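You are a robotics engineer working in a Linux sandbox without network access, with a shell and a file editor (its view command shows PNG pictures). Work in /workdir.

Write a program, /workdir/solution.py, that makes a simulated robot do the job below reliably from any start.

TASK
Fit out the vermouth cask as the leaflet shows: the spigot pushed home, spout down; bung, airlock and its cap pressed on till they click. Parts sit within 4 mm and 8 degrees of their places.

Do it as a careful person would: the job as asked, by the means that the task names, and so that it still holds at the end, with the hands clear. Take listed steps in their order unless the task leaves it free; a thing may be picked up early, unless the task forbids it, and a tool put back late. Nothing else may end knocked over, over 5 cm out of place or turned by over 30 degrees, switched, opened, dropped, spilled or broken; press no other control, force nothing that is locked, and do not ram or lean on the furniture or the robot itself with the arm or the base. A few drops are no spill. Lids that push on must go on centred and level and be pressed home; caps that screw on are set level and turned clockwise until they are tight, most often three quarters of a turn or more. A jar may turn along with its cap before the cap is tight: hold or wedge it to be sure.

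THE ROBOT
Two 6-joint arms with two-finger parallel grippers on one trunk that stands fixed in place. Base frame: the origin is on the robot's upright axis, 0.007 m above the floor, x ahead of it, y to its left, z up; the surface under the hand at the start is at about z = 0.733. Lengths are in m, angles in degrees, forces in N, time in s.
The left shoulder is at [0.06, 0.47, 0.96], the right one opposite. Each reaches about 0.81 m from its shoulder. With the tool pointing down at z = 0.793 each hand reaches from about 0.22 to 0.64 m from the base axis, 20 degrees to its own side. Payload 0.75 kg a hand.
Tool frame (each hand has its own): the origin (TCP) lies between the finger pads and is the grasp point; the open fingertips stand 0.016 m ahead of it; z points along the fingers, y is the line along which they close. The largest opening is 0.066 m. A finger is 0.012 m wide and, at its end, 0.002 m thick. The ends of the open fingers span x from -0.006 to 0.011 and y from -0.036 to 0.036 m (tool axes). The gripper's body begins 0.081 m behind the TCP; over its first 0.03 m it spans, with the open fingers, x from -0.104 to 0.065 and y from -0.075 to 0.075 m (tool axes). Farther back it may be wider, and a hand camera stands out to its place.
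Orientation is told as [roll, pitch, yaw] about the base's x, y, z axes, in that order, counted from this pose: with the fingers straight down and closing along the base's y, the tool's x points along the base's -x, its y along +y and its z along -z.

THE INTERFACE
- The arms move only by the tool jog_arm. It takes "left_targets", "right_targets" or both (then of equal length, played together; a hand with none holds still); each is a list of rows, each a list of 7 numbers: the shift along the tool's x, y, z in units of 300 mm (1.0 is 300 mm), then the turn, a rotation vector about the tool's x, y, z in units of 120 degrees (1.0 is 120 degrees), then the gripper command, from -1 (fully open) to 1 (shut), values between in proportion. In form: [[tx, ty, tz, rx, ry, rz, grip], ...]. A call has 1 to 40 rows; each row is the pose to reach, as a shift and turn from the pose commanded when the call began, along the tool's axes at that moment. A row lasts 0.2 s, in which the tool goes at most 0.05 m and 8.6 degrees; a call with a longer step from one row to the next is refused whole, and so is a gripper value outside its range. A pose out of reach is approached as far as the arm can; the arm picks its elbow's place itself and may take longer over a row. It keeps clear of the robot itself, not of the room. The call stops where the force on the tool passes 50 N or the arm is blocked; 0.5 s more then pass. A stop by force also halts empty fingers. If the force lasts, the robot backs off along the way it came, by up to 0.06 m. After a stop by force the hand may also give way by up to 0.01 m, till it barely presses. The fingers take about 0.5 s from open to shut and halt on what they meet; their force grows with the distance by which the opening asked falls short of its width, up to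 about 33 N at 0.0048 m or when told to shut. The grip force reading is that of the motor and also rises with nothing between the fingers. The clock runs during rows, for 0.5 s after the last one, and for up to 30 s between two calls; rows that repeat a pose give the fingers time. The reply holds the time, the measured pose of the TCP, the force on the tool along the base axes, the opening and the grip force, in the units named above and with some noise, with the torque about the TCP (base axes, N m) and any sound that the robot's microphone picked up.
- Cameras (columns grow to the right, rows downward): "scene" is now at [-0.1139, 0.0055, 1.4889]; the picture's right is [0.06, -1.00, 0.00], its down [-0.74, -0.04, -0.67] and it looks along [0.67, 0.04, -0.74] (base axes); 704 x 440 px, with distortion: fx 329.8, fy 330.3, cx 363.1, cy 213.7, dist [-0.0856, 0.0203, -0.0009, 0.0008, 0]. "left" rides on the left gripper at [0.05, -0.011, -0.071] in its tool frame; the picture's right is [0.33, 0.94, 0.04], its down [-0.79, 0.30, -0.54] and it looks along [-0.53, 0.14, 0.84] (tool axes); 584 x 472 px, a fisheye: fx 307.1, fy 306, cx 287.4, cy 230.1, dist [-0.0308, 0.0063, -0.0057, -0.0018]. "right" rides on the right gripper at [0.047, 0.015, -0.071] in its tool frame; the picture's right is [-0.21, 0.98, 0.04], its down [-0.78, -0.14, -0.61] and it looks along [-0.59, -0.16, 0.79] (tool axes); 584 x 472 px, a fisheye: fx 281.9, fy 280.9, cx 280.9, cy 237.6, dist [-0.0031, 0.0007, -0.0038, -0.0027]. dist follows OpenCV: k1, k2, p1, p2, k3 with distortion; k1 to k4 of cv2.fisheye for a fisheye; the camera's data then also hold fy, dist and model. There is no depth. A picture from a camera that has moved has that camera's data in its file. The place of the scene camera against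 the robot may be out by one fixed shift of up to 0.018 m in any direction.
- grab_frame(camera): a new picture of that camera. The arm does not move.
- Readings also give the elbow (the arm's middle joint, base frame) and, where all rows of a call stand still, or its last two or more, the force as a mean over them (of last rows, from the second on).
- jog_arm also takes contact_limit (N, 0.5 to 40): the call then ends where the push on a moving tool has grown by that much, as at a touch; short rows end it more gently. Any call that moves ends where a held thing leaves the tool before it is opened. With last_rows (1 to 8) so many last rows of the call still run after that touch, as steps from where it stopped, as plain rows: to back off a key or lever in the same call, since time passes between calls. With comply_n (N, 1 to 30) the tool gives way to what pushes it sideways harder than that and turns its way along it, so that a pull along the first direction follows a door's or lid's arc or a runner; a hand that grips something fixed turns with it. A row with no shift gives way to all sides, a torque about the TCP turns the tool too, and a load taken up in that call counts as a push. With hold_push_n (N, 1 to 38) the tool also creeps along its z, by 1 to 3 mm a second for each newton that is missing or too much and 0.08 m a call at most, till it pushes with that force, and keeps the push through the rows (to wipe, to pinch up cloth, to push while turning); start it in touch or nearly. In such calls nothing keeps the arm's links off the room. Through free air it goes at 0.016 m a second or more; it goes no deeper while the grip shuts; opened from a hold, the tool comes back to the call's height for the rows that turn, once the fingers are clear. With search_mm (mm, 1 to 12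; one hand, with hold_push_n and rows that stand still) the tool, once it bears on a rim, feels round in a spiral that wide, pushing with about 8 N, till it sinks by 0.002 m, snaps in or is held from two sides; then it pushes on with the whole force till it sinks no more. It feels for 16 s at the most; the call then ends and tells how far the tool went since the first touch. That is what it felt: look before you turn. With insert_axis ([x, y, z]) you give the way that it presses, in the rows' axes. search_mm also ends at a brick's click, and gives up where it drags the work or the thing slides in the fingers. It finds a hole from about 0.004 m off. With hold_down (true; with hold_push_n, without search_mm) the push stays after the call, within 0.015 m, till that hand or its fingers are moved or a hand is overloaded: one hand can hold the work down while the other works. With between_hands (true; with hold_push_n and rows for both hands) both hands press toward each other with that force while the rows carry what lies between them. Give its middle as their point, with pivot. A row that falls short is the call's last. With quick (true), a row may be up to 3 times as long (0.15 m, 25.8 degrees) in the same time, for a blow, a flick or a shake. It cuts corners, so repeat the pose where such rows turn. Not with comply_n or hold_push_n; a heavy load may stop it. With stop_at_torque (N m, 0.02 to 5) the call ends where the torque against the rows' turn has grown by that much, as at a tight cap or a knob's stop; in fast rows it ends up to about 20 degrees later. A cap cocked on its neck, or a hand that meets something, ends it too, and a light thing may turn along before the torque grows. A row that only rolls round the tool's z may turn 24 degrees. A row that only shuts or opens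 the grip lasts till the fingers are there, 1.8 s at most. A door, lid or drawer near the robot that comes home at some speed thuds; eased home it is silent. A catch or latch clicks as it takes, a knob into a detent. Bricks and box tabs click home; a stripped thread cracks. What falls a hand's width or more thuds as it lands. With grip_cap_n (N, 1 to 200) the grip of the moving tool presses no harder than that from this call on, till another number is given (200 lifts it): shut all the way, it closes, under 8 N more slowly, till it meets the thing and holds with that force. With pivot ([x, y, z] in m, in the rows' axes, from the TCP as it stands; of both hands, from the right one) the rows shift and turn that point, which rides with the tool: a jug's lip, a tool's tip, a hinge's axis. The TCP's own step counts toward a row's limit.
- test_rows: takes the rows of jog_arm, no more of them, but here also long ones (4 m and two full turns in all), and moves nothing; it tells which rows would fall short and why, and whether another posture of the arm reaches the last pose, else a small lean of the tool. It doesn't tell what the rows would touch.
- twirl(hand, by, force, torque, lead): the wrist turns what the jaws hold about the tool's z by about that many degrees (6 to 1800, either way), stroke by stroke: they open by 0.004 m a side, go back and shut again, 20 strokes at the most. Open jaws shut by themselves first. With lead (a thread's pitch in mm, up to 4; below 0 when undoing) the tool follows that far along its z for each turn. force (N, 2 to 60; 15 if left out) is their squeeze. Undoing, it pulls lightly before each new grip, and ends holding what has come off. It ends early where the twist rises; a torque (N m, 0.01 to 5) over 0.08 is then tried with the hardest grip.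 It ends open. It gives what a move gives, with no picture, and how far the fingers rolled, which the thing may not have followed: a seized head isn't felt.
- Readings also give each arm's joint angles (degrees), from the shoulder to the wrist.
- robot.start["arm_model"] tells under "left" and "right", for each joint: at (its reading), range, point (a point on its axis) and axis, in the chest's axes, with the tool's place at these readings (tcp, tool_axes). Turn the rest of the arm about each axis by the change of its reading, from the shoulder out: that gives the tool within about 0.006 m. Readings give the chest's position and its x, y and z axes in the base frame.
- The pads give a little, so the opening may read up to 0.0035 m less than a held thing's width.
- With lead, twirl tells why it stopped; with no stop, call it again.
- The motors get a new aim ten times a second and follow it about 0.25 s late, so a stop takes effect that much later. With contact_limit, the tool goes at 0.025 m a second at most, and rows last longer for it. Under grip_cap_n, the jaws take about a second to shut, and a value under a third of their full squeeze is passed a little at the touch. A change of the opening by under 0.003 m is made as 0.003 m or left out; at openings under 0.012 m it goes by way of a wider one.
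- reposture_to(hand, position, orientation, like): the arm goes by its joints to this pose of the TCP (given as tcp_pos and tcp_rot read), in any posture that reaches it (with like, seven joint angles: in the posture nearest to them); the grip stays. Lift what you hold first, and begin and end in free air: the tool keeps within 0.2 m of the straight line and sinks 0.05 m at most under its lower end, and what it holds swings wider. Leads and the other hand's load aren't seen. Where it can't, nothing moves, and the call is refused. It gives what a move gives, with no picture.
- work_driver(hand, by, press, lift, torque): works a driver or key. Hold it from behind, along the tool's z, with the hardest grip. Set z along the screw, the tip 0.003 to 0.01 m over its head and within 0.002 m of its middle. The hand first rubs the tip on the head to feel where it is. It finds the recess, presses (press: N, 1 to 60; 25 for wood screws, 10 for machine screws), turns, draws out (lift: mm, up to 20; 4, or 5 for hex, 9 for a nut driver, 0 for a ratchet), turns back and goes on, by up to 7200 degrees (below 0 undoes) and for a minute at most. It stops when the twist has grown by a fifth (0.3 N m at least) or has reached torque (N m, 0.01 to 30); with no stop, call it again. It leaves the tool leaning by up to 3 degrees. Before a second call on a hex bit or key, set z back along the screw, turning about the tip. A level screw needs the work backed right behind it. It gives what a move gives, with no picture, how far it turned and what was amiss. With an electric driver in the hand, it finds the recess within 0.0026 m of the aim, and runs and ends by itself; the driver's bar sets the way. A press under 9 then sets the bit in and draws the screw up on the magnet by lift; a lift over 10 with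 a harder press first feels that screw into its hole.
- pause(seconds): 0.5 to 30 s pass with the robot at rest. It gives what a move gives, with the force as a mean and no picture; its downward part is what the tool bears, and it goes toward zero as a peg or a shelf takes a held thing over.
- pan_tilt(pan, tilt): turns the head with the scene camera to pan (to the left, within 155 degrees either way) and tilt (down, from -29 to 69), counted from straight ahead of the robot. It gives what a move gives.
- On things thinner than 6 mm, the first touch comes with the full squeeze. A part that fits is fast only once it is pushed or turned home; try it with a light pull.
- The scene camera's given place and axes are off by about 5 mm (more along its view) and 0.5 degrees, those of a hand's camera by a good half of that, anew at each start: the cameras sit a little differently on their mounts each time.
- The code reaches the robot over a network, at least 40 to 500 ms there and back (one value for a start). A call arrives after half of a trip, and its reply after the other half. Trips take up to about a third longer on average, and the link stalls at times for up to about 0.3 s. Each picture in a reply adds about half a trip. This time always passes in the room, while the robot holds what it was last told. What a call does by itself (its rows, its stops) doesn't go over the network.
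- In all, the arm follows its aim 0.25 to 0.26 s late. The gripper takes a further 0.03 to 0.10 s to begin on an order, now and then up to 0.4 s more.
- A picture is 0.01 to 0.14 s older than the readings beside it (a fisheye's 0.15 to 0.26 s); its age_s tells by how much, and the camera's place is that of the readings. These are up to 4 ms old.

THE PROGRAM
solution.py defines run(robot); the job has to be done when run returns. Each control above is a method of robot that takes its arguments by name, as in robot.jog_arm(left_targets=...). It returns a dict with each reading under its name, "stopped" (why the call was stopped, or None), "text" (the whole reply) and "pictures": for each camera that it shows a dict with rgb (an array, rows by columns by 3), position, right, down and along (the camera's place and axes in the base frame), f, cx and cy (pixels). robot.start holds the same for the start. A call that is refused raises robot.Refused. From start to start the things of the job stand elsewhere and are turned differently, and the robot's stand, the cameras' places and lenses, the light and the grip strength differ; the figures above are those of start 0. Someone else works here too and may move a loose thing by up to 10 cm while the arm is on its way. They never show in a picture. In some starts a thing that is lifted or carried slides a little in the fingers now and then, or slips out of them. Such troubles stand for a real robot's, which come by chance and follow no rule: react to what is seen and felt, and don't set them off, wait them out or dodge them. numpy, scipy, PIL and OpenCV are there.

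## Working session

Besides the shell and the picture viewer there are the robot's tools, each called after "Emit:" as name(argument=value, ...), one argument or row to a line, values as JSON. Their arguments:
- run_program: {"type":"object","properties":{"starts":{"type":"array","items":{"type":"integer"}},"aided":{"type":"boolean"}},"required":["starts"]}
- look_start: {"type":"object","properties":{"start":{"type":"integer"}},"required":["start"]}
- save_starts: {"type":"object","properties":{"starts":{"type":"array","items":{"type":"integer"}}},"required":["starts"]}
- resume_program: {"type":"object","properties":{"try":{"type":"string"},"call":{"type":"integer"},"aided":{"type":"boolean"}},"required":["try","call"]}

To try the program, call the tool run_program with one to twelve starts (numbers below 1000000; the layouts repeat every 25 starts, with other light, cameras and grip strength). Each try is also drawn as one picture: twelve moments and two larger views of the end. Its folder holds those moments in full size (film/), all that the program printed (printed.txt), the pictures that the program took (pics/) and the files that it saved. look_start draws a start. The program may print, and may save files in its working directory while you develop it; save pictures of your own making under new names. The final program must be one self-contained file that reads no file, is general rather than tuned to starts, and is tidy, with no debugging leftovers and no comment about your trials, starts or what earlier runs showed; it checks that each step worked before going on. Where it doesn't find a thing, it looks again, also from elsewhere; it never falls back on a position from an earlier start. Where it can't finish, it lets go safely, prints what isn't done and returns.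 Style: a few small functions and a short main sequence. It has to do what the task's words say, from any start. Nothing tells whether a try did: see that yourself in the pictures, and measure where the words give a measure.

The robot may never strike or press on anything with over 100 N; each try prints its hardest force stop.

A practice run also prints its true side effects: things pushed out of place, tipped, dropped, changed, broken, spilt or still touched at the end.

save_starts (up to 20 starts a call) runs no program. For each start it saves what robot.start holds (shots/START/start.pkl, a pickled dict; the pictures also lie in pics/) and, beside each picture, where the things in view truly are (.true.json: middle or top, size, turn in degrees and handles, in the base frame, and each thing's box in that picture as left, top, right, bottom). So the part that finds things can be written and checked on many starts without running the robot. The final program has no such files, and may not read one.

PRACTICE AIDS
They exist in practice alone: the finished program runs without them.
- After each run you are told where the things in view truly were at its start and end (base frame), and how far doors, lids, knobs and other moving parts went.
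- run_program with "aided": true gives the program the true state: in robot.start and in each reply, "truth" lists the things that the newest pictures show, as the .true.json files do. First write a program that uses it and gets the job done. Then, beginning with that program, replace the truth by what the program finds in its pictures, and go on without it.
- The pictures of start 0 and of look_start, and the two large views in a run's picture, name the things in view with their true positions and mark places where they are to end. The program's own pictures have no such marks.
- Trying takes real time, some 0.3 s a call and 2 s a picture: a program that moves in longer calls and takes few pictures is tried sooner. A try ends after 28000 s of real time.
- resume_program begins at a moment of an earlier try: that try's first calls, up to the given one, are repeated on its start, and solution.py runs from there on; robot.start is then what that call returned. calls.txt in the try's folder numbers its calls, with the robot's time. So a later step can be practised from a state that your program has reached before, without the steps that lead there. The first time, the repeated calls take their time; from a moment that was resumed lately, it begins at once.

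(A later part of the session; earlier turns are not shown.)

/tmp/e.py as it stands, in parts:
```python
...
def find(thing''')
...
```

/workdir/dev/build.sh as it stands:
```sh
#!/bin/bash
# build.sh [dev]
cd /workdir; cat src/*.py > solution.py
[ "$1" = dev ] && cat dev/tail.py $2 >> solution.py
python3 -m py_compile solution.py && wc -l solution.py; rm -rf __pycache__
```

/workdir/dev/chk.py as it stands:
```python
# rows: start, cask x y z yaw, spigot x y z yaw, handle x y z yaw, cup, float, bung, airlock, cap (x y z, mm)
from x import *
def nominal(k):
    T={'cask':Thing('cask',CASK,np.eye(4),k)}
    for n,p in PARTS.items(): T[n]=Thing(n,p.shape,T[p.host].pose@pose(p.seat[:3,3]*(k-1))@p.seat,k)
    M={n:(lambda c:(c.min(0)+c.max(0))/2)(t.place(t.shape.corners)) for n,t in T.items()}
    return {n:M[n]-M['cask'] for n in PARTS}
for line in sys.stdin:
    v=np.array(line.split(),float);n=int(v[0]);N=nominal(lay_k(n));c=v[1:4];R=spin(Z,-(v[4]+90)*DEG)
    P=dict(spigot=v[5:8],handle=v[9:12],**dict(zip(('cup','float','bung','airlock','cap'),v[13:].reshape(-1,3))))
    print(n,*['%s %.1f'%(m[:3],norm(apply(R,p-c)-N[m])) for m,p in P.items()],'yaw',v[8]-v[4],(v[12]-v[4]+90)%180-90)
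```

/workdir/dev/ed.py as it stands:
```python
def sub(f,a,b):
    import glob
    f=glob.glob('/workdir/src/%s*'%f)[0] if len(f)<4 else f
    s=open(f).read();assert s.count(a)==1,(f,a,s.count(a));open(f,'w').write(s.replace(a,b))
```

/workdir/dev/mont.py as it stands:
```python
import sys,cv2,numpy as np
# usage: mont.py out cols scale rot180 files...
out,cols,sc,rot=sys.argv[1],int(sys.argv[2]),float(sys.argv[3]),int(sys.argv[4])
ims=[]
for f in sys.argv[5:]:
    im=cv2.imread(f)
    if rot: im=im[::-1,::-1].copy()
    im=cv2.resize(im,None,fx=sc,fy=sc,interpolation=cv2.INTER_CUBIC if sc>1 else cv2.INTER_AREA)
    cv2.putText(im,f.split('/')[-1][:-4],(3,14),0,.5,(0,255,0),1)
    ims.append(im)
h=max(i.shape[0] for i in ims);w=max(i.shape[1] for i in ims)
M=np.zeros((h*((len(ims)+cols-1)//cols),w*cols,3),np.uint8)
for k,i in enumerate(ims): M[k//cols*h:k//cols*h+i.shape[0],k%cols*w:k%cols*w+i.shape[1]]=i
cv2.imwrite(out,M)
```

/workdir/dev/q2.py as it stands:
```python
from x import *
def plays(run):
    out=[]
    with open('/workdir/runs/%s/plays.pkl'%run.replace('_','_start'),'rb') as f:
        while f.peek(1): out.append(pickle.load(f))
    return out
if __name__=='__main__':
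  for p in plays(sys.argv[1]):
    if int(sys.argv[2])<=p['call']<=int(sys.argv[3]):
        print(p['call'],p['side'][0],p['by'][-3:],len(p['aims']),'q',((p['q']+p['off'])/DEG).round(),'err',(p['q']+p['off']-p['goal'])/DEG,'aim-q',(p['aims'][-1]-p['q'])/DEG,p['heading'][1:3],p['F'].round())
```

View /workdir/dev/v.jpg

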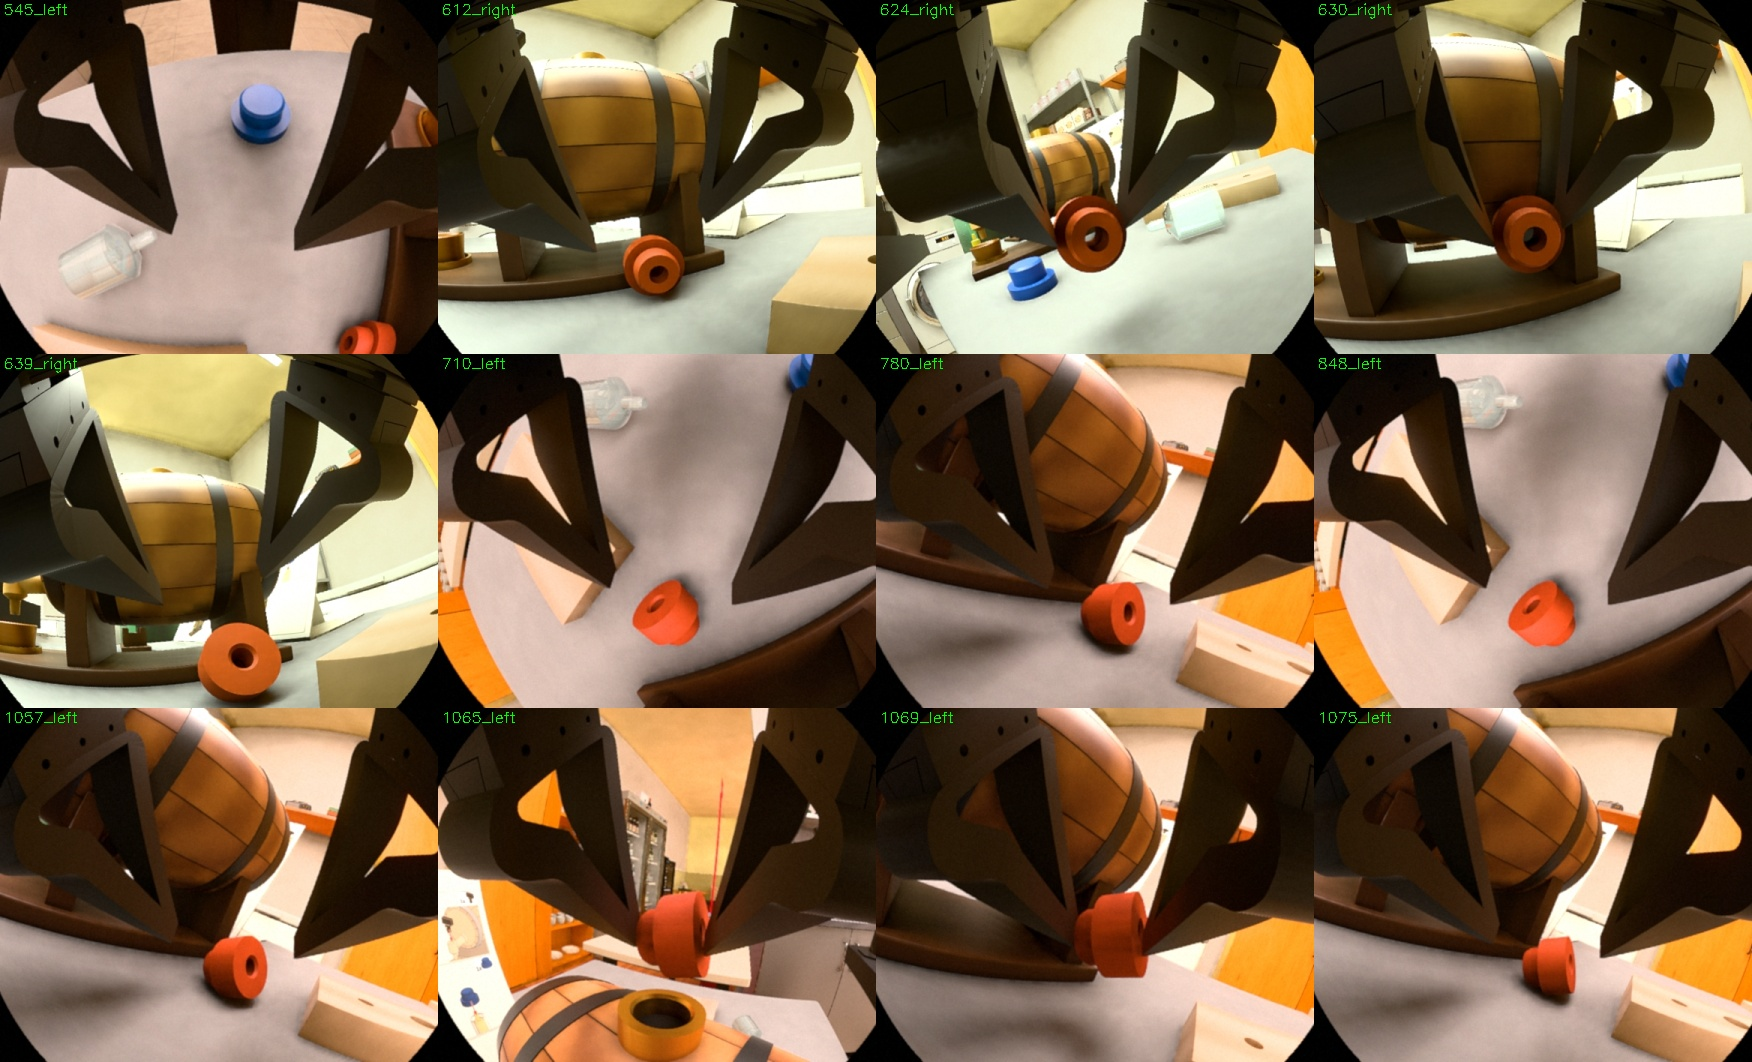

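View /workdir/dev/v2.jpg

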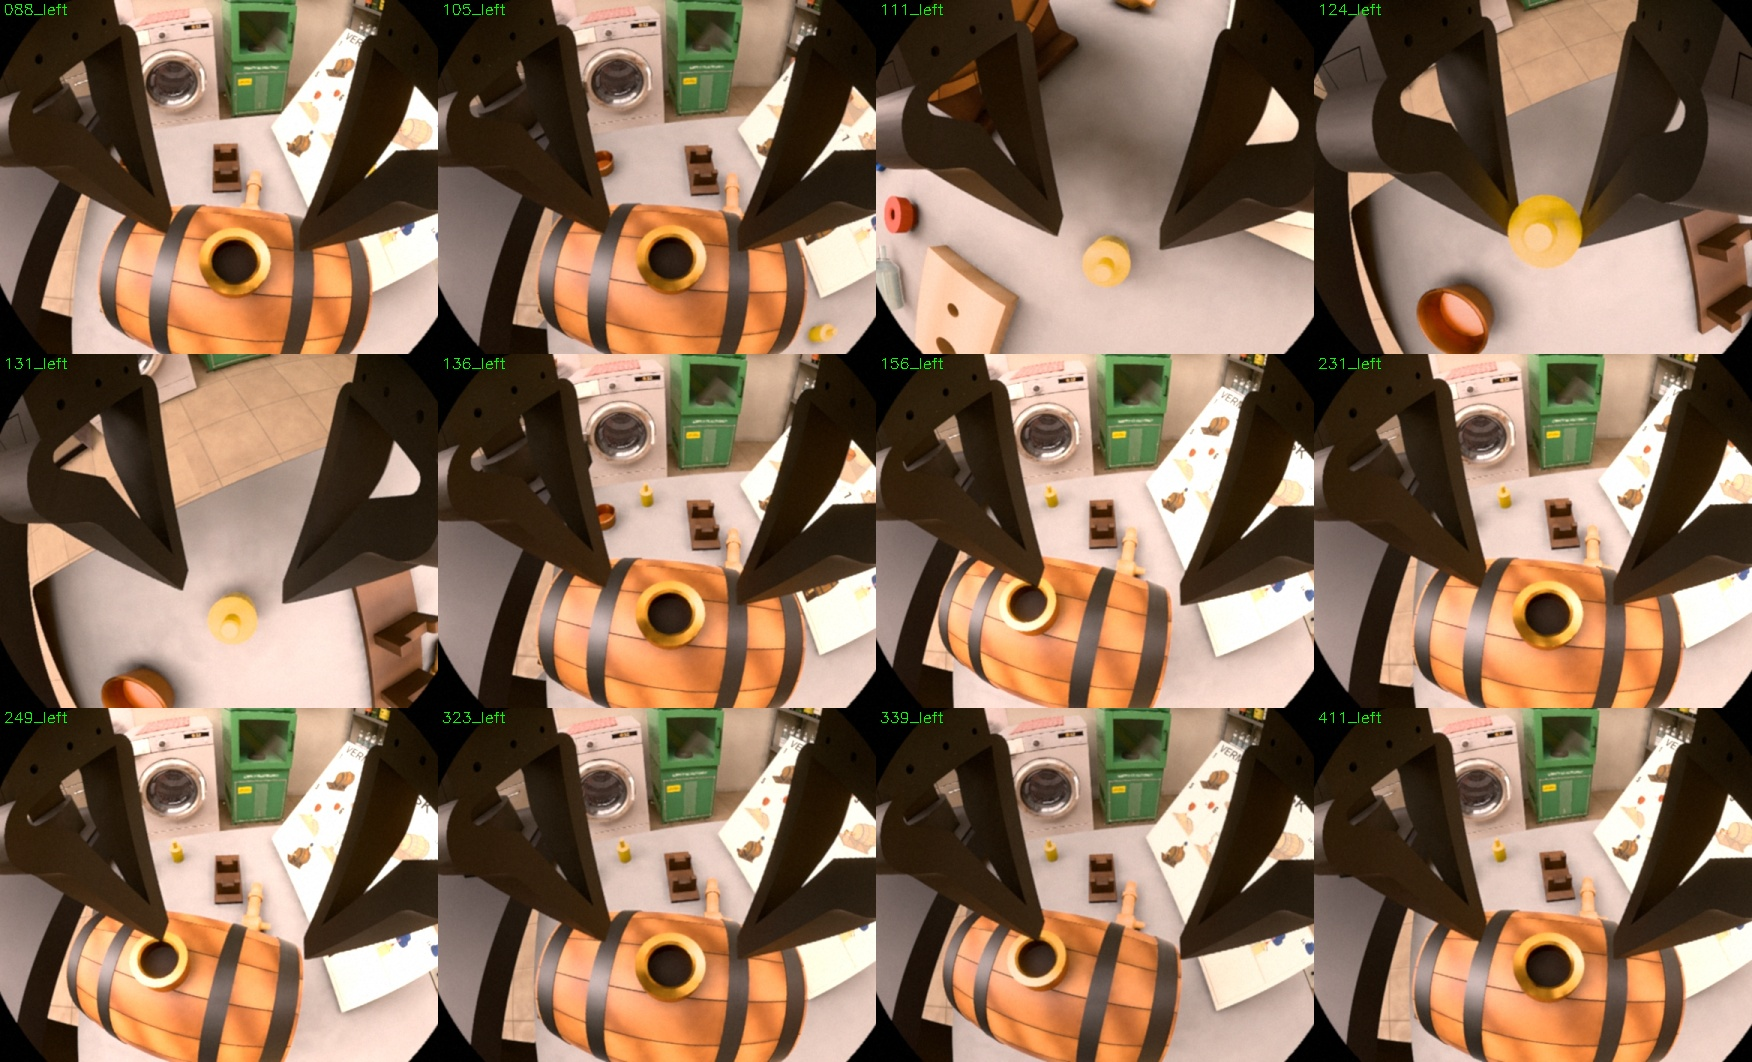

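```bash
cd /workdir/dev; cat > e050.txt <<E
814 348 42 837 179 350 108 811 179 351 143 832 178 350 141 768 349 -1 980 347 -1 933 347 -1 961 347 -1 999
815 406 202 833 -72 344 181 807 -71 311 171 828 108 311 171 764 448 216 975 447 216 928 447 216 957 447 216 994
817 411 58 851 -79 339 44 821 -79 301 37 846 102 301 37 773 460 67 1012 460 67 958 460 67 991 460 67 1033
818 397 -1 839 -105 329 16 811 -105 293 26 834 75 296 26 765 442 -14 990 442 -13 940 442 -13 970 442 -13 1010
819 350 23 833 -82 282 14 806 -82 247 9 828 -82 247 9 761 396 29 981 395 29 932 395 29 962 395 29 1001
820 394 54 837 -93 321 58 808 -93 284 60 832 -94 285 62 761 441 52 994 442 51 942 442 51 974 442 51 1015
821 347 179 841 -88 278 177 813 -88 241 176 836 -89 241 176 767 392 179 992 393 180 942 393 180 972 393 180 1012
822 482 103 845 -87 412 100 817 -87 376 98 840 -88 377 99 771 530 106 997 529 106 947 529 106 977 529 106 1017
823 462 53 838 -91 396 53 811 -91 361 54 833 90 363 53 768 507 53 981 506 52 933 506 52 962 506 52 999
824 409 57 838 -102 345 70 812 -102 312 77 833 78 314 75 769 453 48 979 452 48 932 452 48 961 452 48 998
900 460 -39 827 -94 395 -34 801 -94 360 -31 822 85 361 -30 757 506 -43 969 504 -42 922 504 -42 951 504 -42 988
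E
python chk.py < e050.txt; cd /workdir/runs/050_start813; python - <<E
import cv2,glob,numpy as np
fs=sorted(glob.glob('film/*.png'))[2:10]
ims=[cv2.resize(cv2.imread(f)[150:340,190:530],None,fx=1.3,fy=1.3,interpolation=cv2.INTER_CUBIC) for f in fs]
cv2.imwrite('/workdir/dev/v.jpg',np.vstack([np.hstack(ims[:4]),np.hstack(ims[4:])]))
E
P=($(ls pics/*.png | grep -v '/000_' | sort -t/ -k2 -n)); F=""; for k in 77 78 79 84 85 89 90 91 92 93 94 95; do F="$F ${P[$((k-1))]}"; done; python /workdir/dev/mont.py /workdir/dev/v2.jpg 4 .7 1 $F; cd /workdir/dev; ./build.sh dev
```

```text
814 spi 1.6 han 4.0 cup 0.5 flo 3.2 bun 1.3 air 1.2 cap 2.1 yaw 0.0 -1.0
815 spi 1.8 han 3.5 cup 0.9 flo 1.6 bun 0.8 air 1.1 cap 1.2 yaw 1.0 0.0
817 spi 2.7 han 3.4 cup 0.5 flo 2.5 bun 0.7 air 1.1 cap 1.4 yaw 0.0 1.0
818 spi 2.2 han 3.9 cup 0.7 flo 2.2 bun 0.1 air 0.2 cap 1.1 yaw 0.0 0.0
819 spi 1.6 han 3.5 cup 0.8 flo 1.8 bun 0.5 air 0.7 cap 1.2 yaw 0.0 0.0
820 spi 1.9 han 3.4 cup 2.3 flo 2.6 bun 0.6 air 1.3 cap 1.7 yaw 0.0 -1.0
821 spi 2.3 han 3.6 cup 1.5 flo 3.2 bun 0.8 air 1.0 cap 1.8 yaw 0.0 -1.0
822 spi 2.0 han 3.5 cup 1.6 flo 2.9 bun 1.0 air 1.1 cap 1.7 yaw 0.0 -1.0
823 spi 2.6 han 3.7 cup 1.8 flo 2.4 bun 0.5 air 0.4 cap 0.4 yaw 0.0 1.0
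824 spi 1.8 han 3.6 cup 2.7 flo 2.3 bun 0.5 air 0.9 cap 1.3 yaw 0.0 0.0
900 spi 1.9 han 3.7 cup 2.2 flo 2.9 bun 0.3 air 0.8 cap 0.9 yaw 0.0 -1.0
1605 solution.py
```

View /workdir/dev/v.jpg

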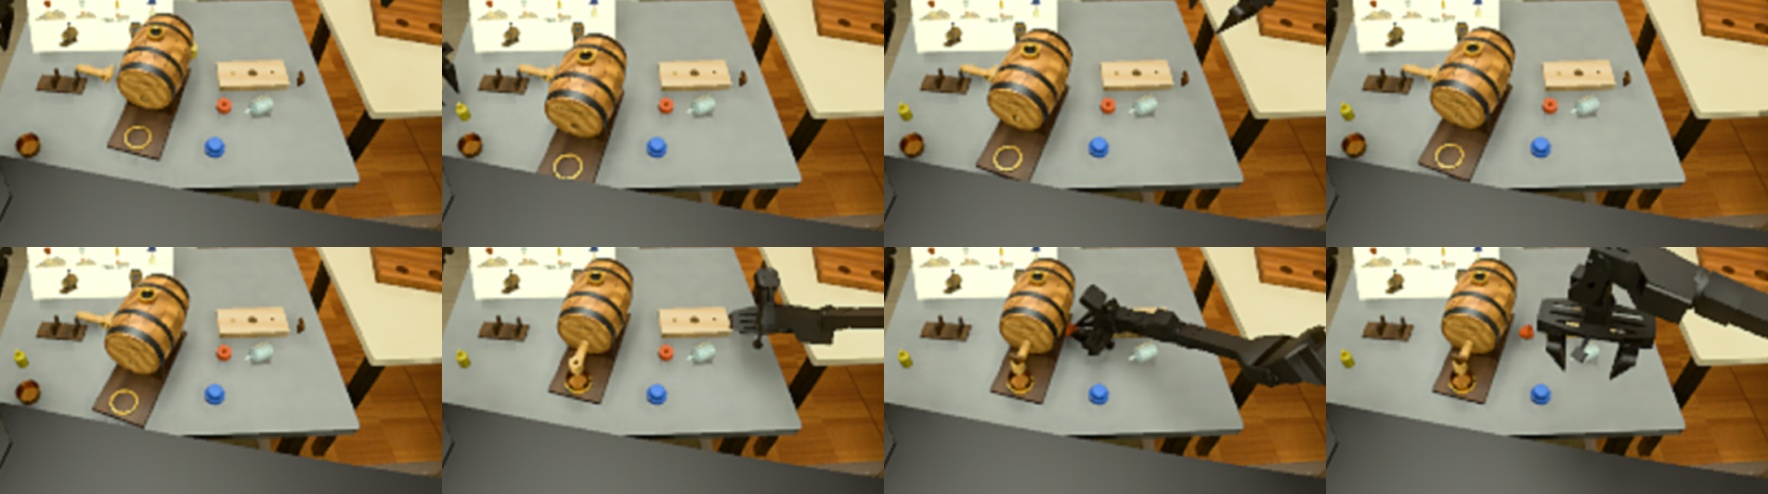

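View /workdir/dev/v2.jpg

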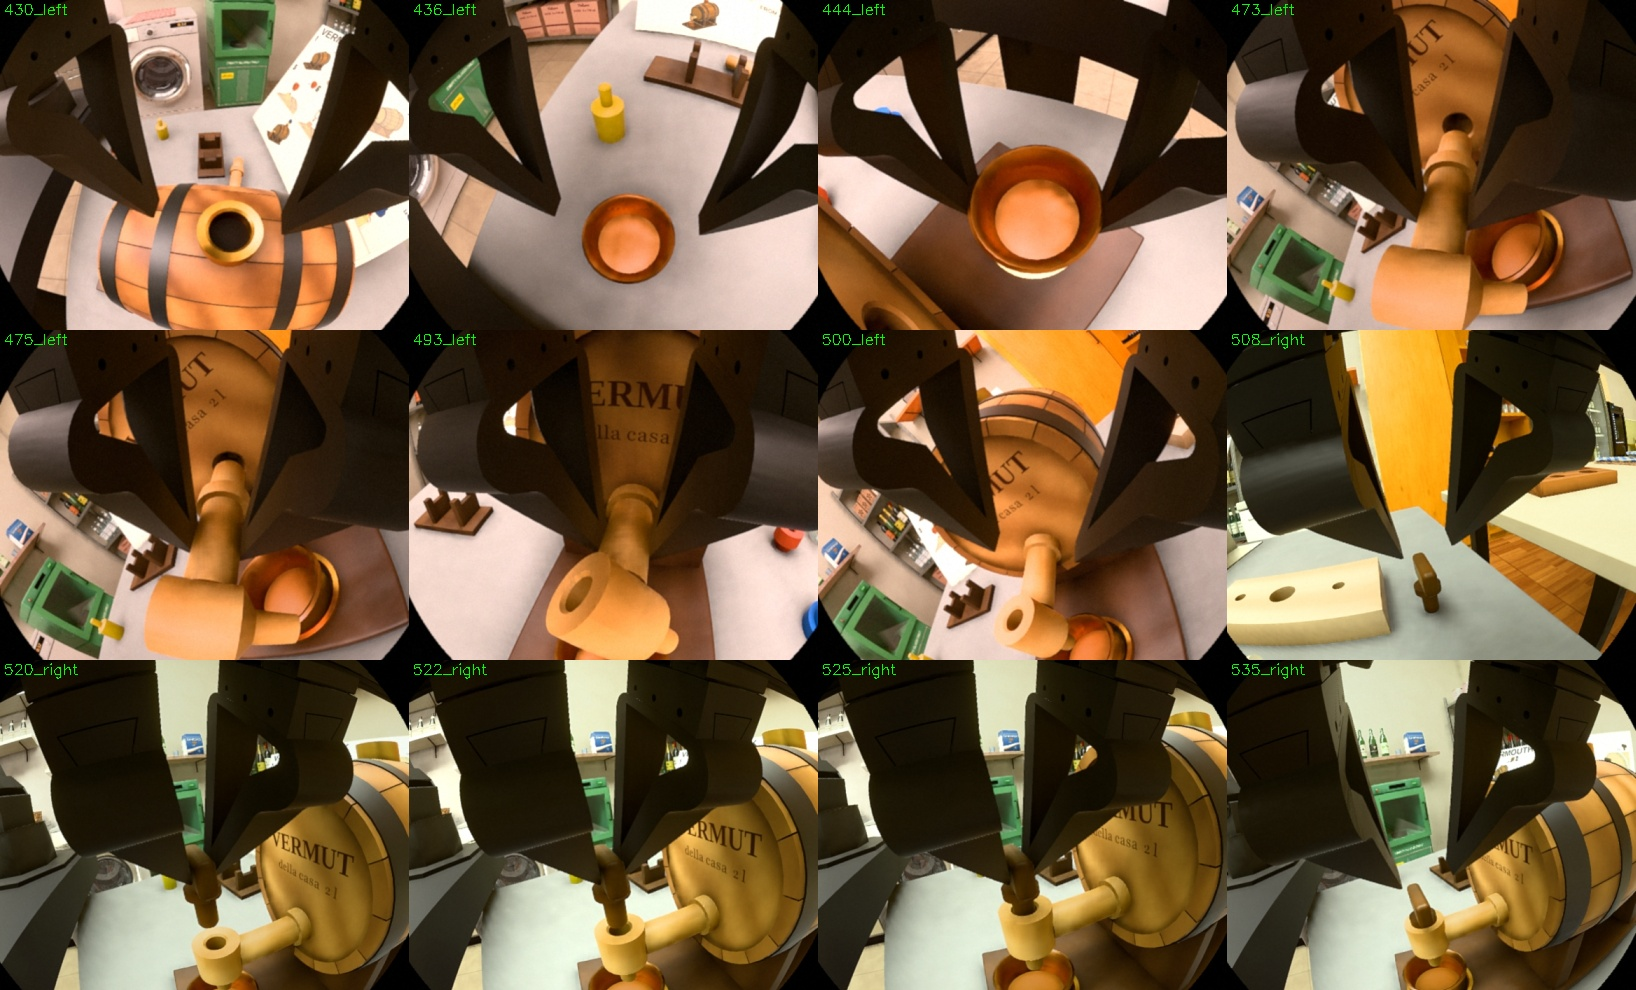

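Emit:
run_program(
  starts=[813],
  aided=true,
)

```text
start 813: the program ran to its end; ended at 928 s after 440 calls; force stops 0; side effects: none; picture: runs/051_start813/film.png
truly, at the start (base frame, m): vermouth cask middle [0.426, 0.184, 0.838], turned -95.0 degrees; wooden spigot middle [0.503, 0.357, 0.75], turned 82.0 degrees; spigot handle middle [0.559, -0.174, 0.757], turned 12.0 degrees; copper drip cup middle [0.25, 0.43, 0.75], turned -131.0 degrees; bored bung middle [0.441, 0.012, 0.75], turned -49.0 degrees; airlock body middle [0.452, -0.067, 0.756], turned 125.0 degrees; airlock cap middle [0.33, 0.02, 0.75], turned 37.0 degrees; fittings block middle [0.559, -0.051, 0.748], turned -78.0 degrees
truly, at the end (base frame, m): vermouth cask middle [0.41, 0.191, 0.838], turned -96.0 degrees; wooden spigot middle [0.339, 0.199, 0.81], turned -96.0 degrees; spigot handle middle [0.302, 0.204, 0.833], turned 83.0 degrees; copper drip cup middle [0.303, 0.204, 0.763], turned 80.0 degrees; airlock float middle [0.456, 0.186, 0.994], turned -87.0 degrees; bored bung middle [0.458, 0.186, 0.942], turned -115.0 degrees; airlock body middle [0.458, 0.186, 0.973], turned -119.0 degrees; airlock cap middle [0.458, 0.186, 1.014], turned 67.0 degrees; tap rest middle [0.444, 0.432, 0.758], turned -85.0 degrees
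Looking again, because the handle is not where it should be
All parts are fitted.
casL floL _ casL cupL > spiL > hanR > ! hanL hanL bunL > airR > floL > capL > hanL | fitted 7 | real 905 cpu 199
```

```bash
cd /workdir/runs/051_start813; sed -n 1,50p log.txt | cut -c1-220; echo ...; grep -n "" log.txt | sed -n '/VISIT.*handle right/,/VISIT.*bung/p' | cut -c1-220; cat /workdir/dev/tr.py /workdir/dev/gap.py
```

```text
[60 119s] survey#0
[60 119s]   cask [0.8] [-0.  -0.1  0.  -0.   0.  -0. ]
[60 119s] STOCK#1 cask [431. 180. 839.] z1.00; leaflet [664. 376. 862.] z1.00; table [500.   0. 712.] z1.00; block [562. -57. 748.] z1.00; rest [452. 428. 758.] z1.00; cup [257. 427. 749.] z1.00; spigot [510. 352. 750.] 
[60 119s] VISIT#2 cask left cost 0.5 tilt 0 h 199 w 39.7 at [478. 175. 737.] q [ -40.   20.   85.    0.   76. -124.]
[67 163s]   cask [0.83] [ 0.5  0.3  0.1 -0.  -0.  -0.1]
[67 163s]   watch#3 cask table [0.83, 0.83] [ 0.5  0.5  0.1  0.  -0.  -0.1]
[70 168s]   settle 2 [-0.1  0.   0.3 -0.  -0.1  0.2] F [-16.9  12.3  -4.4]
[71 170s]   width 39.2
[75 179s]   push 2 F [16.7 -1.8 -0.4] [414.1 190.8 736.6] w 39.2
[76 180s]   push 3 F [22.  -3.2  0.4] [414.2 190.8 736.6] w 39.2
[77 182s]   push 4 F [13.1  1.  -0. ] [406.9 188.  736.7] w 39.2
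[81 187s]   settle 4 [-3.1 -2.   0.6  0.2 -0.6 -0.4] F [ 16.7 -11.4   0.2]
[85 193s]   cask [0.82] [-0.5 -2.3  0.6 -0.6  0.2  0.5]
[85 193s] VISIT#4 float left cost 2.3 tilt 30 h 25 w 26.0 at [619. 110. 736.] q [-28.  59.  47. -20.  49.  41.]
[91 217s]   cask [0.0] [-0.  0.  0.  0.  0. -0.]
[91 217s]   watch#5 float table [0.58, 0.59] [ 2.  -0.5  0.8 -0.  -0.  -0.1]
[96 224s]   settle 4 [ 1.9  0.   0.5 -0.2  0.  -0.1] F [-24.7  13.9   4.7]
[97 226s]   width 24.5
[98 228s] SET_DOWN#6 float left cost 1.4 tilt 30 h 25 w 26.0 at [355. 335. 737.] q [ -6.  16. 131. 133. -42. -54.]
[103 241s]   watch#7 float hand [0.51, 0.58] [-1.8 -0.5 -0.3  0.1  0.4 -0. ]
[106 246s]   settle 3 [ 0.3  0.2 -0.  -0.1 -0.1 -0. ] F [-8.4  1.6  5.8]
[111 253s]   watch#8 float table [0.6, 0.58] [-0.5 -0.1  0.3 -0.2  0.1  0.3]
[111 253s] VISIT#9 cask left cost 0.5 tilt 0 h 199 w 39.7 at [406. 185. 737.] q [ -35.   33.   63.    0.   84. -119.]
[117 269s]   cask [0.8] [ 0.2  0.3  0.2 -0.   0.   0.1]
[117 269s]   watch#10 cask table [0.8, 0.8] [0.2 0.4 0.2 0.  0.  0.1]
[119 273s]   settle 1 [ 0.4  0.2 -0.4  0.3 -0.   0.1] F [ 1.7 -2.4  5.5]
[120 274s]   width 39.2
[124 283s]   push 2 F [-11.1   0.6  11.3] [461.7 172.  744.6] w 39.9
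[125 284s]   push 3 F [-10.8  -1.4  11.1] [463.5 171.4 745.3] w 40.3
[126 286s]   push 4 F [-13.8  -1.    9.7] [466.3 170.  746.1] w 40.3
[127 287s]   push 5 F [-16.6  -0.7   4.5] [468.9 165.4 746.2] w 40.3
[128 288s]   push 6 F [-10.5  -6.5   9.1] [469.3 165.2 746.2] w 40.3
[129 289s]   push 7 F [-13.4  -6.4   8.6] [469.5 165.2 746.2] w 40.3
[130 291s]   push 8 F [-20.7  -2.8   2.8] [474.6 165.8 746.6] w 40.3
[134 296s]   settle 4 [-2.9  3.5 -3.9 -0.6 -0.7  0.7] F [-8.4  7.7 13.2]
[138 302s]   cask [0.79] [-9.3 -0.9 -3.6 -0.9 -0.7 -0.8]
[138 302s] VISIT#11 cup left cost 0.8 tilt 10 h 19 w 53.0 at [257. 427. 736.] q [-12.   5. 144.  -1.  41.  -3.]
[143 314s]   cask [0.57] [-0.   0.2 -0.4  0.2  0.2 -0. ]
[143 314s]   watch#12 cup table [0.79, 0.78] [-0.8 -0.4  0.1  0.  -0.   0.1]
[145 318s]   settle 1 [ 0.6 -0.6 -0.3  0.1 -0.3  0.3] F [ 4.1 -1.3  6.4]
[146 320s]   width 51.4
[147 321s] INSERT#13 cup left cost 1.1 tilt 10 h 19 w 53.0 at [309. 201. 750.] q [-53.  20. 119.  15.  40.  92.]
[151 331s]   cask [0.66] [-1.2  0.8 -0.4  0.3 -0.1  0.7]
[151 331s]   watch#14 cup hand [0.69, 0.69] [ 0.4 -0.7 -0.3 -0.3  0.8  0.4] misfit [ 1.2  0.8 21.4 -0.5 -0.8  0. ]
[153 334s]   cask [0.56] [-0.  -0.6  0.  -0.   0.2 -0.6]
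[153 334s]   watch#15 cup hand [0.64, 0.65] [ 0.  -0.1  0.1  0.2  0.   0. ] misfit [-1.   0.3 12.7  0.3 -0.3 -0.4]
[154 336s]   settle 1 [-0.   0.9 -0.5 -0.1  0.  -0. ] F [-3.9  2.9  4.6]
[156 338s]   cask [0.56] [ 0.7 -0.3  0.   0.   0.  -0. ]
[156 338s]   watch#16 cup hand [0.66, 0.65] [-0.2 -0.1 -0.1  0.3 -0.8 -0.2] misfit [-1.   1.   0.6  0.1  0.9  0.2]
[158 341s]   settle 1 [ 0.3 -0.8  1.4  0.2 -0.   0.1] F [ 4.  -3.6 -3.9]
...
69:[187 400s] VISIT#25 handle right cost 2.6 tilt 40 h 34 w 8.5 at [ 560. -180.  737.] q [ 36.  37.  94. -53.  19.  71.]
70:[195 420s]   cask [0.0] [ 0. -0.  0. -0. -0.  0.]
71:[195 420s]   watch#26 handle table [0.7, 0.7] [-0.4 -1.5 -0.1  0.  -0.   1. ]
72:[198 424s]   settle 2 [-0.5 -0.6  0.1  0.1 -0.2  0.2] F [-9.1 -5.6  6.3]
73:[199 426s]   width 8.0
74:[200 427s] INSERT#27 handle right cost 2.8 tilt 41 h 34 w 8.5 at [309. 201. 813.] q [ 68.  57.  40.  13.  44. -23.]
75:[204 436s]   cask [0.6] [-0.9 -1.1 -0.1 -0.  -0.   0.5]
76:[204 436s]   watch#28 spigot seat [0.72, 0.73, 0.65] [-0.5 -0.3 -0.6 -0.2  1.2 -0.1] misfit [-0.9 -0.2 -0.2  0.5 -0.9 -1.1]
77:[204 436s]   watch#29 handle hand [0.51, 0.59] [-0.  -0.8 -0.2  0.  -0.2 -0.1] misfit [ 0.6 -1.3 29.4  0.3  1.  -0.5]
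78:[206 439s]   cask [0.59] [-0.4 -0.1 -0.1  0.  -0.   0. ]
79:[206 439s]   watch#30 spigot seat [0.77, 0.78, 0.64] [ 0.1  0.3 -0.8 -0.4 -1.   0.6] misfit [-0.8  0.1 -1.   0.1 -1.9 -0.5]
80:[206 439s]   watch#31 handle hand [0.5, 0.55] [ 0.  -0.  -0.2 -0.1 -0.2  0. ] misfit [-0.1  2.3 24.  -0.4 -1.   0.6]
81:[210 446s]   settle 4 [ 1.8 -0.2  1.3  0.1  0.1 -0. ] F [-14.2 -36.2  -0.3]
82:[212 448s]   cask [0.55] [ 0.4 -0.5  0.  -0.  -0.1 -0.3]
83:[212 448s]   watch#32 spigot seat [0.75, 0.76, 0.7] [ 0.2 -0.6  0.7  1.   0.5 -2.3] misfit [-0.6 -0.5 -0.2  1.1 -1.4 -2.8]
84:[212 448s]   watch#33 handle hand [0.46, 0.55] [ 0.7  0.6 -2.3  1.   1.3  0.4] misfit [ 0.2  1.  10.1  3.7  1.  -1.7]
85:[218 458s]   settle 4 [ 0.9  2.3  1.3 -0.1 -0.1 -0.1] F [-16.7 -35.4   1.6]
86:[222 464s]   cask [0.7] [ 0.8  0.   0.   0.   0.1 -0.2]
87:[222 464s]   watch#34 spigot seat [0.6, 0.6, 0.21] [-0.7  0.8  2.8  1.2 -2.6  1.3] misfit [-0.7  0.8  2.8  1.2 -2.6  1.3]
88:[222 464s] SETBACK the handle is not where it should be ['insert', 'push_home', 'inspect', 'watch'] [36.0, 25.2]
89:[222 464s]   watch#35 handle seat [0.21, 0.51, 0.16] [ 0.  0.  0.  0.  0. -0.] misfit [-0.7 -0.2 -2.  -0.1 -0.   0.1]
90:[279 582s] survey#36
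91:[279 582s]   cask [0.75] [-0.2 -0.   0.2 -0.   0.1  0. ]
92:[279 582s] STOCK#37 missing []
93:[279 582s] VISIT#38 handle left cost 3.0 tilt 9 h 32 w 34.9 at [306. 200. 812.] q [-53.   9. 123.  13.  40. 123.]
94:[286 625s]   cask [0.72] [-0.2  0.3  0.1 -0.   0.1  0.1]
95:[286 625s]   watch#39 spigot seat [0.56, 0.57, 0.34] [ 0.2 -0.3 -0.2 -0.2  0.3  2.1] misfit [-0.5  0.5  2.6  1.  -2.3  3.4]
96:[286 625s]   watch#40 handle seat [0.64, 0.64, 0.57] [ 0.6 -0.3  0.  -0.   0.4 -0.2] misfit [ 0.1  0.1  0.  -0.2  0.2 83.4]
97:[286 625s] VISIT#41 handle left cost 3.0 tilt 8 h 32 w 34.9 at [305. 199. 813.] q [-52.   8. 124.  10.  38. 126.]
98:[290 631s]   cask [0.73] [-0.   0.4 -0.   0.  -0.   0.1]
99:[290 631s]   watch#42 spigot seat [0.59, 0.59, 0.31] [ 0.1 -0.   0.1  0.1 -0.   1.3] misfit [-0.4  0.5  2.6  1.1 -2.4  4.8]
100:[290 631s]   watch#43 handle seat [0.54, 0.67, 0.47] [-1.8 -0.4  0.3 -1.   4.1  0.1] misfit [ 0.2 -1.7  0.3 -4.   2.8 83.5]
101:[292 636s]   settle 1 [-0.2  0.5 -0.3  0.3 -0.   0.2] F [ 0.8 -3.   5.8]
102:[293 638s]   width 34.3
103:[294 638s]   watch#44 handle hand [0.6, 0.61] [ 0.6  0.1  0.3 -0.   0.1  0. ] misfit [ 0.  -2.3  0.2 -4.1  2.9 83.5]
104:[300 660s]   settle 1 [-1.   0.1  0.5  0.1 -0.2  0.2] F [-8.4  8.9  3.8]
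105:[304 666s]   cask [0.67] [ 0.7 -0.6 -0.   0.  -0.1 -0.2]
106:[304 666s]   watch#45 spigot seat [0.47, 0.47, 0.46] [-0.4  0.1  0.   0.1 -0.2  0.7] misfit [-0.4  0.1  0.   0.1 -0.2  0.7]
107:[304 666s]   watch#46 handle seat [0.56, 0.63, 0.48] [ 0.9  0.8  1.2  2.7  3.2 -0.1] misfit [-1.1  0.8 -0.   2.6  3.  -0.3]
108:[304 666s] VISIT#47 bung left cost 1.1 tilt 20 h 23 w 35.3 at [445.   7. 737.] q [-56.  54.  56.  19.  61. 115.]
# tr.py run [names]: changes of the true poses over a run
from x import *
R=Run(sys.argv[1]);names=sys.argv[2].split(',');last={};lo,hi=map(int,sys.argv[3:5]) if len(sys.argv)>3 else (0,9999)
for k,r in enumerate(R.rec):
    for v in r['views']:
        for t in v['pic']['truth'] or []:
            n=NAMES.get(t['name'])
            if n in names:
                s=np.r_[np.array(t['centre'])*1e3,t['yaw'],np.array(t['foot_top_z'])*1e3].round().astype(int)
                if (n not in last or np.abs(s-last[n]).max()>1):
                    last[n]=s
                    if lo<=r['call']<=hi: print(r['call'],'#%d'%k,r['name'],'|',n,*s)
# gap.py run rec a b : least commanded clearance to each thing (as in record rec) during calls a..b
from x import *
from q2 import plays
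R=Run(sys.argv[1]);S,V,r=R.at(int(sys.argv[2]))
for p in plays(sys.argv[1]):
    if int(sys.argv[3])<=p['call']<=int(sys.argv[4]):
        a=S.arms[p['side']=='right'];q=np.r_[[p['aim0']],p['aims']];q=ndimage.zoom(q+np.linspace(p['q0']-p['aim0'],p['q']-p['aims'][-1],len(q))+p['off'],(3,1),order=1,mode='nearest')
        g={n:clearance(a,q,50,[t]).min() for n,t in S.things.items()}
        print(p['call'],p['side'][0],p['by'][-3:-1],{n:round(v) for n,v in g.items() if v<25})
```

```bash
cd /workdir/runs
grep -l "END.*cas" 04*/log.txt 03[6-9]*/log.txt | while read f; do echo "$f $(grep END $f | cut -c1-150)"; grep -A22 "VISIT.* cask " $f | egrep "VISIT.* cask|push . F \[.*\] \[[0-9]{3}" | sed -E 's/cost.* at/at/; s/ q .*//; s/F \[[^]]*\]//' | awk '/VISIT/{if(l)print l; l=""; print; next}{l=$0}END{if(l)print l}'; done; cat ../dev/e.py | head -40
```

```text
041_start511/log.txt [375 827s] END casL airL _ casL cupL > spiL > spiL hanR > bunR > airL > floL > capR > hanL hanL fitted 7
[61 129s] VISIT#2 cask left at [434. 142. 737.]
[101 244s] VISIT#9 cask left at [409. 134. 737.]
041_start513/log.txt [955 2432s] END casL floL _ ! casL cupL > spiL > spiL hanR > bunL > airR > ! ! ! ! ! ! ! ! ! ! ! fitted 5
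[60 132s] VISIT#2 cask left at [479. 175. 738.]
[167 396s] VISIT#11 cask left at [408. 186. 738.]
041_start523/log.txt [916 2071s] END casL ! casL ! ! ! casL ! casL ! casL ! casL ! casL ! casL ! casL ! ! fitted 0
[60 123s] VISIT#2 cask left at [507.  52. 745.]
[143 323s] VISIT#6 cask left at [481.  59. 745.]
[345 786s] VISIT#14 cask left at [504.  54. 745.]
[429 972s] VISIT#18 cask left at [490.  57. 745.]
[510 1156s] VISIT#22 cask left at [449.  63. 745.]
[591 1335s] VISIT#26 cask left at [501.  58. 745.]
[670 1512s] VISIT#30 cask left at [491.  63. 745.]
[749 1690s] VISIT#34 cask left at [500.  61. 745.]
[828 1865s] VISIT#38 cask left at [490.  65. 745.]
043_start513/log.txt [427 964s] END casL floL _ casL cupL > spiL > spiL hanR > bunL ! bunL > airR > floL > capL > hanL fitted 7
[60 132s] VISIT#2 cask left at [478. 174. 738.]
[103 258s] VISIT#9 cask left at [407. 184. 738.]
043_start523/log.txt [489 1069s] END casL spiL _ casL airR _ casL ! casL cupR > spiL > spiL spiL hanR > bunR > airR > floR > capL > hanL fitted 7
[60 123s] VISIT#2 cask left at [506.  52. 745.]
[99 242s] VISIT#9 cask left at [481.  59. 745.]
[140 343s] VISIT#16 cask left at [489.  55. 745.]
[212 495s] VISIT#20 cask left at [420.  53. 745.]
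043_start711/log.txt [738 1749s] END casL ! ! ! ! ! spiL _ ! ! ! ! ! ! ! fitted 0
[61 116s] VISIT#2 cask left at [434. 142. 737.]
044_start523/log.txt [437 927s] END casL spiL _ casL airR _ casL cupR > spiL > spiL spiL hanR > bunR > ! airR > floR > capL > hanL fitted 7
[60 124s] VISIT#2 cask left at [507.  52. 745.]
[102 245s] VISIT#9 cask left at [482.  59. 745.]
[147 352s] VISIT#16 cask left at [422.  58. 745.]
044_start711/log.txt [433 892s] END airL ! casL airL _ casL cupL > spiL > spiL spiL hanR > bunR > airL > floL > capR > hanL fitted 7
[118 259s] VISIT#5 cask left at [434. 142. 737.]
[161 374s] VISIT#12 cask left at [411. 139. 737.]
045_start736/log.txt [79 177s] END casL fitted 0
[60 114s] VISIT#2 cask left at [434. 142. 737.]
045_start738/log.txt [80 190s] END casL fitted 0
[60 118s] VISIT#2 cask left at [479. 175. 738.]
045_start748/log.txt [101 227s] END spiL _ casL fitted 0
[83 186s] VISIT#7 cask left at [506.  51. 745.]
045_start761/log.txt [79 182s] END casL fitted 0
[60 118s] VISIT#2 cask left at [434. 142. 737.]
045_start773/log.txt [81 192s] END casL fitted 0
[60 120s] VISIT#2 cask left at [507.  50. 745.]
046_start736/log.txt [446 888s] END casL airL ! casL airL _ casL cupL > spiL > spiL hanR > bunR > airL > floL > capR > hanL fitted 7
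[60 113s] VISIT#2 cask left at [434. 142. 737.]
[76 168s]   push 5  [394.8 124.6 735.7] w 37.0
[144 303s] VISIT#7 cask left at [448. 129. 737.]
[157 342s]   push 2  [401.8 132.6 735.6] w 37.0
[185 397s] VISIT#14 cask left at [402. 131. 737.]
[197 422s]   push 2  [434.2 145.3 738. ] w 37.2
046_start738/log.txt [493 974s] END casL floL ! casL floL _ casL cupL > spiL > spiL hanR > bunL > airR > airL airL floL > capL > hanL fitted 7
[60 118s] VISIT#2 cask left at [479. 175. 738.]
[75 178s]   push 3  [404.8 185.1 739.5] w 39.4
[149 326s] VISIT#7 cask left at [481. 199. 738.]
[163 370s]   push 2  [403.4 183.8 738.4] w 39.2
[193 434s] VISIT#14 cask left at [403. 182. 738.]
[208 466s]   push 3  [478.3 180.1 737.6] w 39.4
046_start748/log.txt [479 993s] END spiL _ casL airR _ casL cupR > spiL ! spiL > hanR > bunR > ! bunL airR > floR > floL capL > hanL fitted 7
[80 183s] VISIT#7 cask left at [507.  51. 745.]
[96 212s]   push 3  [491.2  52.4 745.1] w 36.3
[129 284s] VISIT#14 cask left at [487.  50. 745.]
[145 314s]   push 2  [508.4  58.3 746.5] w 36.0
046_start761/log.txt [364 738s] END casL airL _ casL cupL > spiL > spiL hanR > bunR > ! airL > floL > capR > hanL fitted 7
[60 118s] VISIT#2 cask left at [435. 142. 737.]
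[73 171s]   push 2  [400.  128.3 736.8] w 37.1
[102 226s] VISIT#9 cask left at [402. 127. 737.]
[114 251s]   push 2  [438.2 149.  736.9] w 37.1
046_start773/log.txt [385 790s] END casL airR _ casL cupR > spiL > spiL hanR > bunR > airR > floR > capL > hanL hanL hanL fitted 7
[60 120s] VISIT#2 cask left at [506.  51. 745.]
[73 175s]   push 2  [476.1  51.7 744.9] w 36.1
[101 241s] VISIT#9 cask left at [476.  51. 745.]
[116 271s]   push 2  [512.7  60.1 745.1] w 36.1
049_start763/log.txt [354 710s] END casL floL _ casL cupL > spiL > spiL hanR > bunL > airR > floL > capL > hanL fitted 7
[61 118s] VISIT#2 cask left at [479. 174. 736.]
[75 176s]   push 2  [404.5 184.3 735.9] w 39.2
[101 227s] VISIT#9 cask left at [405. 183. 736.]
[113 252s]   push 2  [476.9 177.3 735.9] w 39.2
036_start311/log.txt [733 1715s] END casL airL _ casL cupL > spiL > spiL spiL hanR > bunR ! ! ! bunR ! bunR ! bunR ! bunR ! bunR ! fitted 3
[61 132s] VISIT#2 cask left at [434. 142. 737.]
[102 252s] VISIT#9 cask left at [411. 136. 737.]
036_start313/log.txt [706 1602s] END casL floL ! casL ! casL ! casL ! casL ! casL ! casL ! casL floL _ casL ! fitted 0
[60 127s] VISIT#2 cask left at [479. 175. 737.]
[156 360s] VISIT#8 cask left at [428. 100. 737.]
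[242 558s] VISIT#12 cask left at [419. 144. 737.]
[320 739s] VISIT#16 cask left at [416. 144. 737.]
[401 917s] VISIT#20 cask left at [415. 145. 737.]
[482 1097s] VISIT#24 cask left at [414. 146. 737.]
[564 1278s] VISIT#28 cask left at [408. 147. 737.]
[643 1453s] VISIT#32 cask left at [406. 148. 737.]
[686 1558s] VISIT#39 cask left at [401. 156. 737.]
036_start323/log.txt [726 1542s] END spiL _ casL airR ! cupR > spiL > spiL hanR > bunR ! bunR ! bunR ! bunR ! bunR ! bunR ! bunR ! fitted 3
[85 193s] VISIT#7 cask left at [507.  52. 745.]
037_start411/log.txt [399 773s] END casL airL _ casL cupL > spiL > spiL hanR > bunR > airL > floL > capR > hanL hanL _ hanL > fitted 7
[60 114s] VISIT#2 cask left at [434. 142. 737.]
[100 222s] VISIT#9 cask left at [409. 135. 737.]
037_start413/log.txt [434 1055s] END casL floL _ casL cupL > spiL > spiL hanR > bunL > airR > floL > ! capL > hanL fitted 6
[61 148s] VISIT#2 cask left at [479. 175. 737.]
[104 278s] VISIT#9 cask left at [409. 185. 737.]
# experiment helpers (true poses)
from x import *
QUIET=1
class B:
    def __init__(s,robot,n,done=()):
        s.robot=robot
        for side in('left','right'): robot.start['pictures'].update(robot.grab_frame(camera=side)['pictures'])
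        s.arms=[Arm(robot,side) for side in('left','right')];E,s.T=lay_world(n);s.k=s.T['cask'].scale;s.views=[];s.ims=[]
        for a,e in zip(s.arms,E): a.errors=e
        for m in done: s.T[m].pose=s.seat(m)
    def seat(s,name): p=PARTS[name];return s.T[p.host].pose@pose(p.seat[:3,3]*(s.k-1))@p.seat
    def others(s,name=''): return [t for m,t in s.T.items() if m!=name]
    def look(s,arm):
        r=s.robot.grab_frame(camera=arm.side);return View(arm,r['pictures'][arm.side])
    def show(s,v,name,half=60,also=()):
        s.ims.append(crop(v,s.T[name].middle,half,330,[s.T[m] for m in(name,*also)],s.others()));grid(s.ims,min(4,len(s.ims)))
    def pick(s,arm,name):
        t=s.T[name];p=PARTS[name];seat=s.seat(name);fam=grasps(t)
        a=rate_stop(arm,t,fam,t.pose,LIFT*Z,s.others(name));b=rate_stop(arm,t,fam,seat,seat[:3,2]*(p.depth+15),s.others(name));i=(a.costs+b.costs).argmin()
        print=(lambda *a:0) if QUIET else __builtins__["print"];arm.set_grip(OPEN);arm.follow(route(arm,a.backed_off[i],s.others(),None),rest=3);v=s.look(arm);m=t.middle;print('fit',fit(t,[v],s.others(),(5,5,1.5,0,0,5),pose(m)),t.middle-m);s.show(v,name)
        arm.set_grip(p.width*s.k+PLAY);arm.settle(t.pose@a.tools[i]);arm.set_grip(0);G=inv(arm.tool)@t.pose;print('w',arm.width)
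        arm.line(pose(LIFT*Z)@arm.tool);v=s.look(arm);t.pose=P=v.tool@G;print('held',fit(t,[v],[],(2,1,2,1,3,1),v.tool@pose(PINCH)),twist(inv(P)@t.pose)/np.repeat([1,DEG],3));s.show(v,name);G=inv(v.tool)@t.pose
        arm.follow(route(arm,b.lifted[i],s.others(name),apply(G,t.shape.corners[::3]*s.k)),rest=3);v=s.look(arm);t.pose=P=v.tool@G
        print('held',fit(t,[v],[],(1,1,1,1,2,1),v.tool@pose(PINCH),FINE),twist(inv(P)@t.pose)/np.repeat([1,DEG],3));G=inv(v.tool)@t.pose
        c=s.T['cask'];P=c.pose;print('cask',fit(c,[v],s.others(),(3,3,2,.2,.2,1)),twist(inv(P)@c.pose)/np.repeat([1,DEG],3))
        for m in list(PARTS)[:list(PARTS).index(name)]:
            if c.distance(s.T[m].middle[None],200)[0]<100 and s.T[m].pose[2,3]>c.pose[2,3]+6: s.T[m].pose=s.seat(m)
        s.show(v,name,100,['cask'])
        return s.seat(name)@b.tools[i]@inv(a.tools[i]),G
    def report(s,arm,seat,G,name,tag=''):
        tr={NAMES.get(t['name']):t for t in arm.reply['truth']};f=lambda m:(np.array(tr[m]['centre'])*1e3,tr[m]['yaw'],tr[m]['tilt']) if m in tr else ()
        print(tag,twist(inv(seat)@arm.tool@G)/np.repeat([1,DEG],3),'F',np.array(arm.reply.get(arm.side+'_mean force',[0,0,0]))@seat[:3,:3],*f(name),*f('cask')[:2],*extra(arm.reply))
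```

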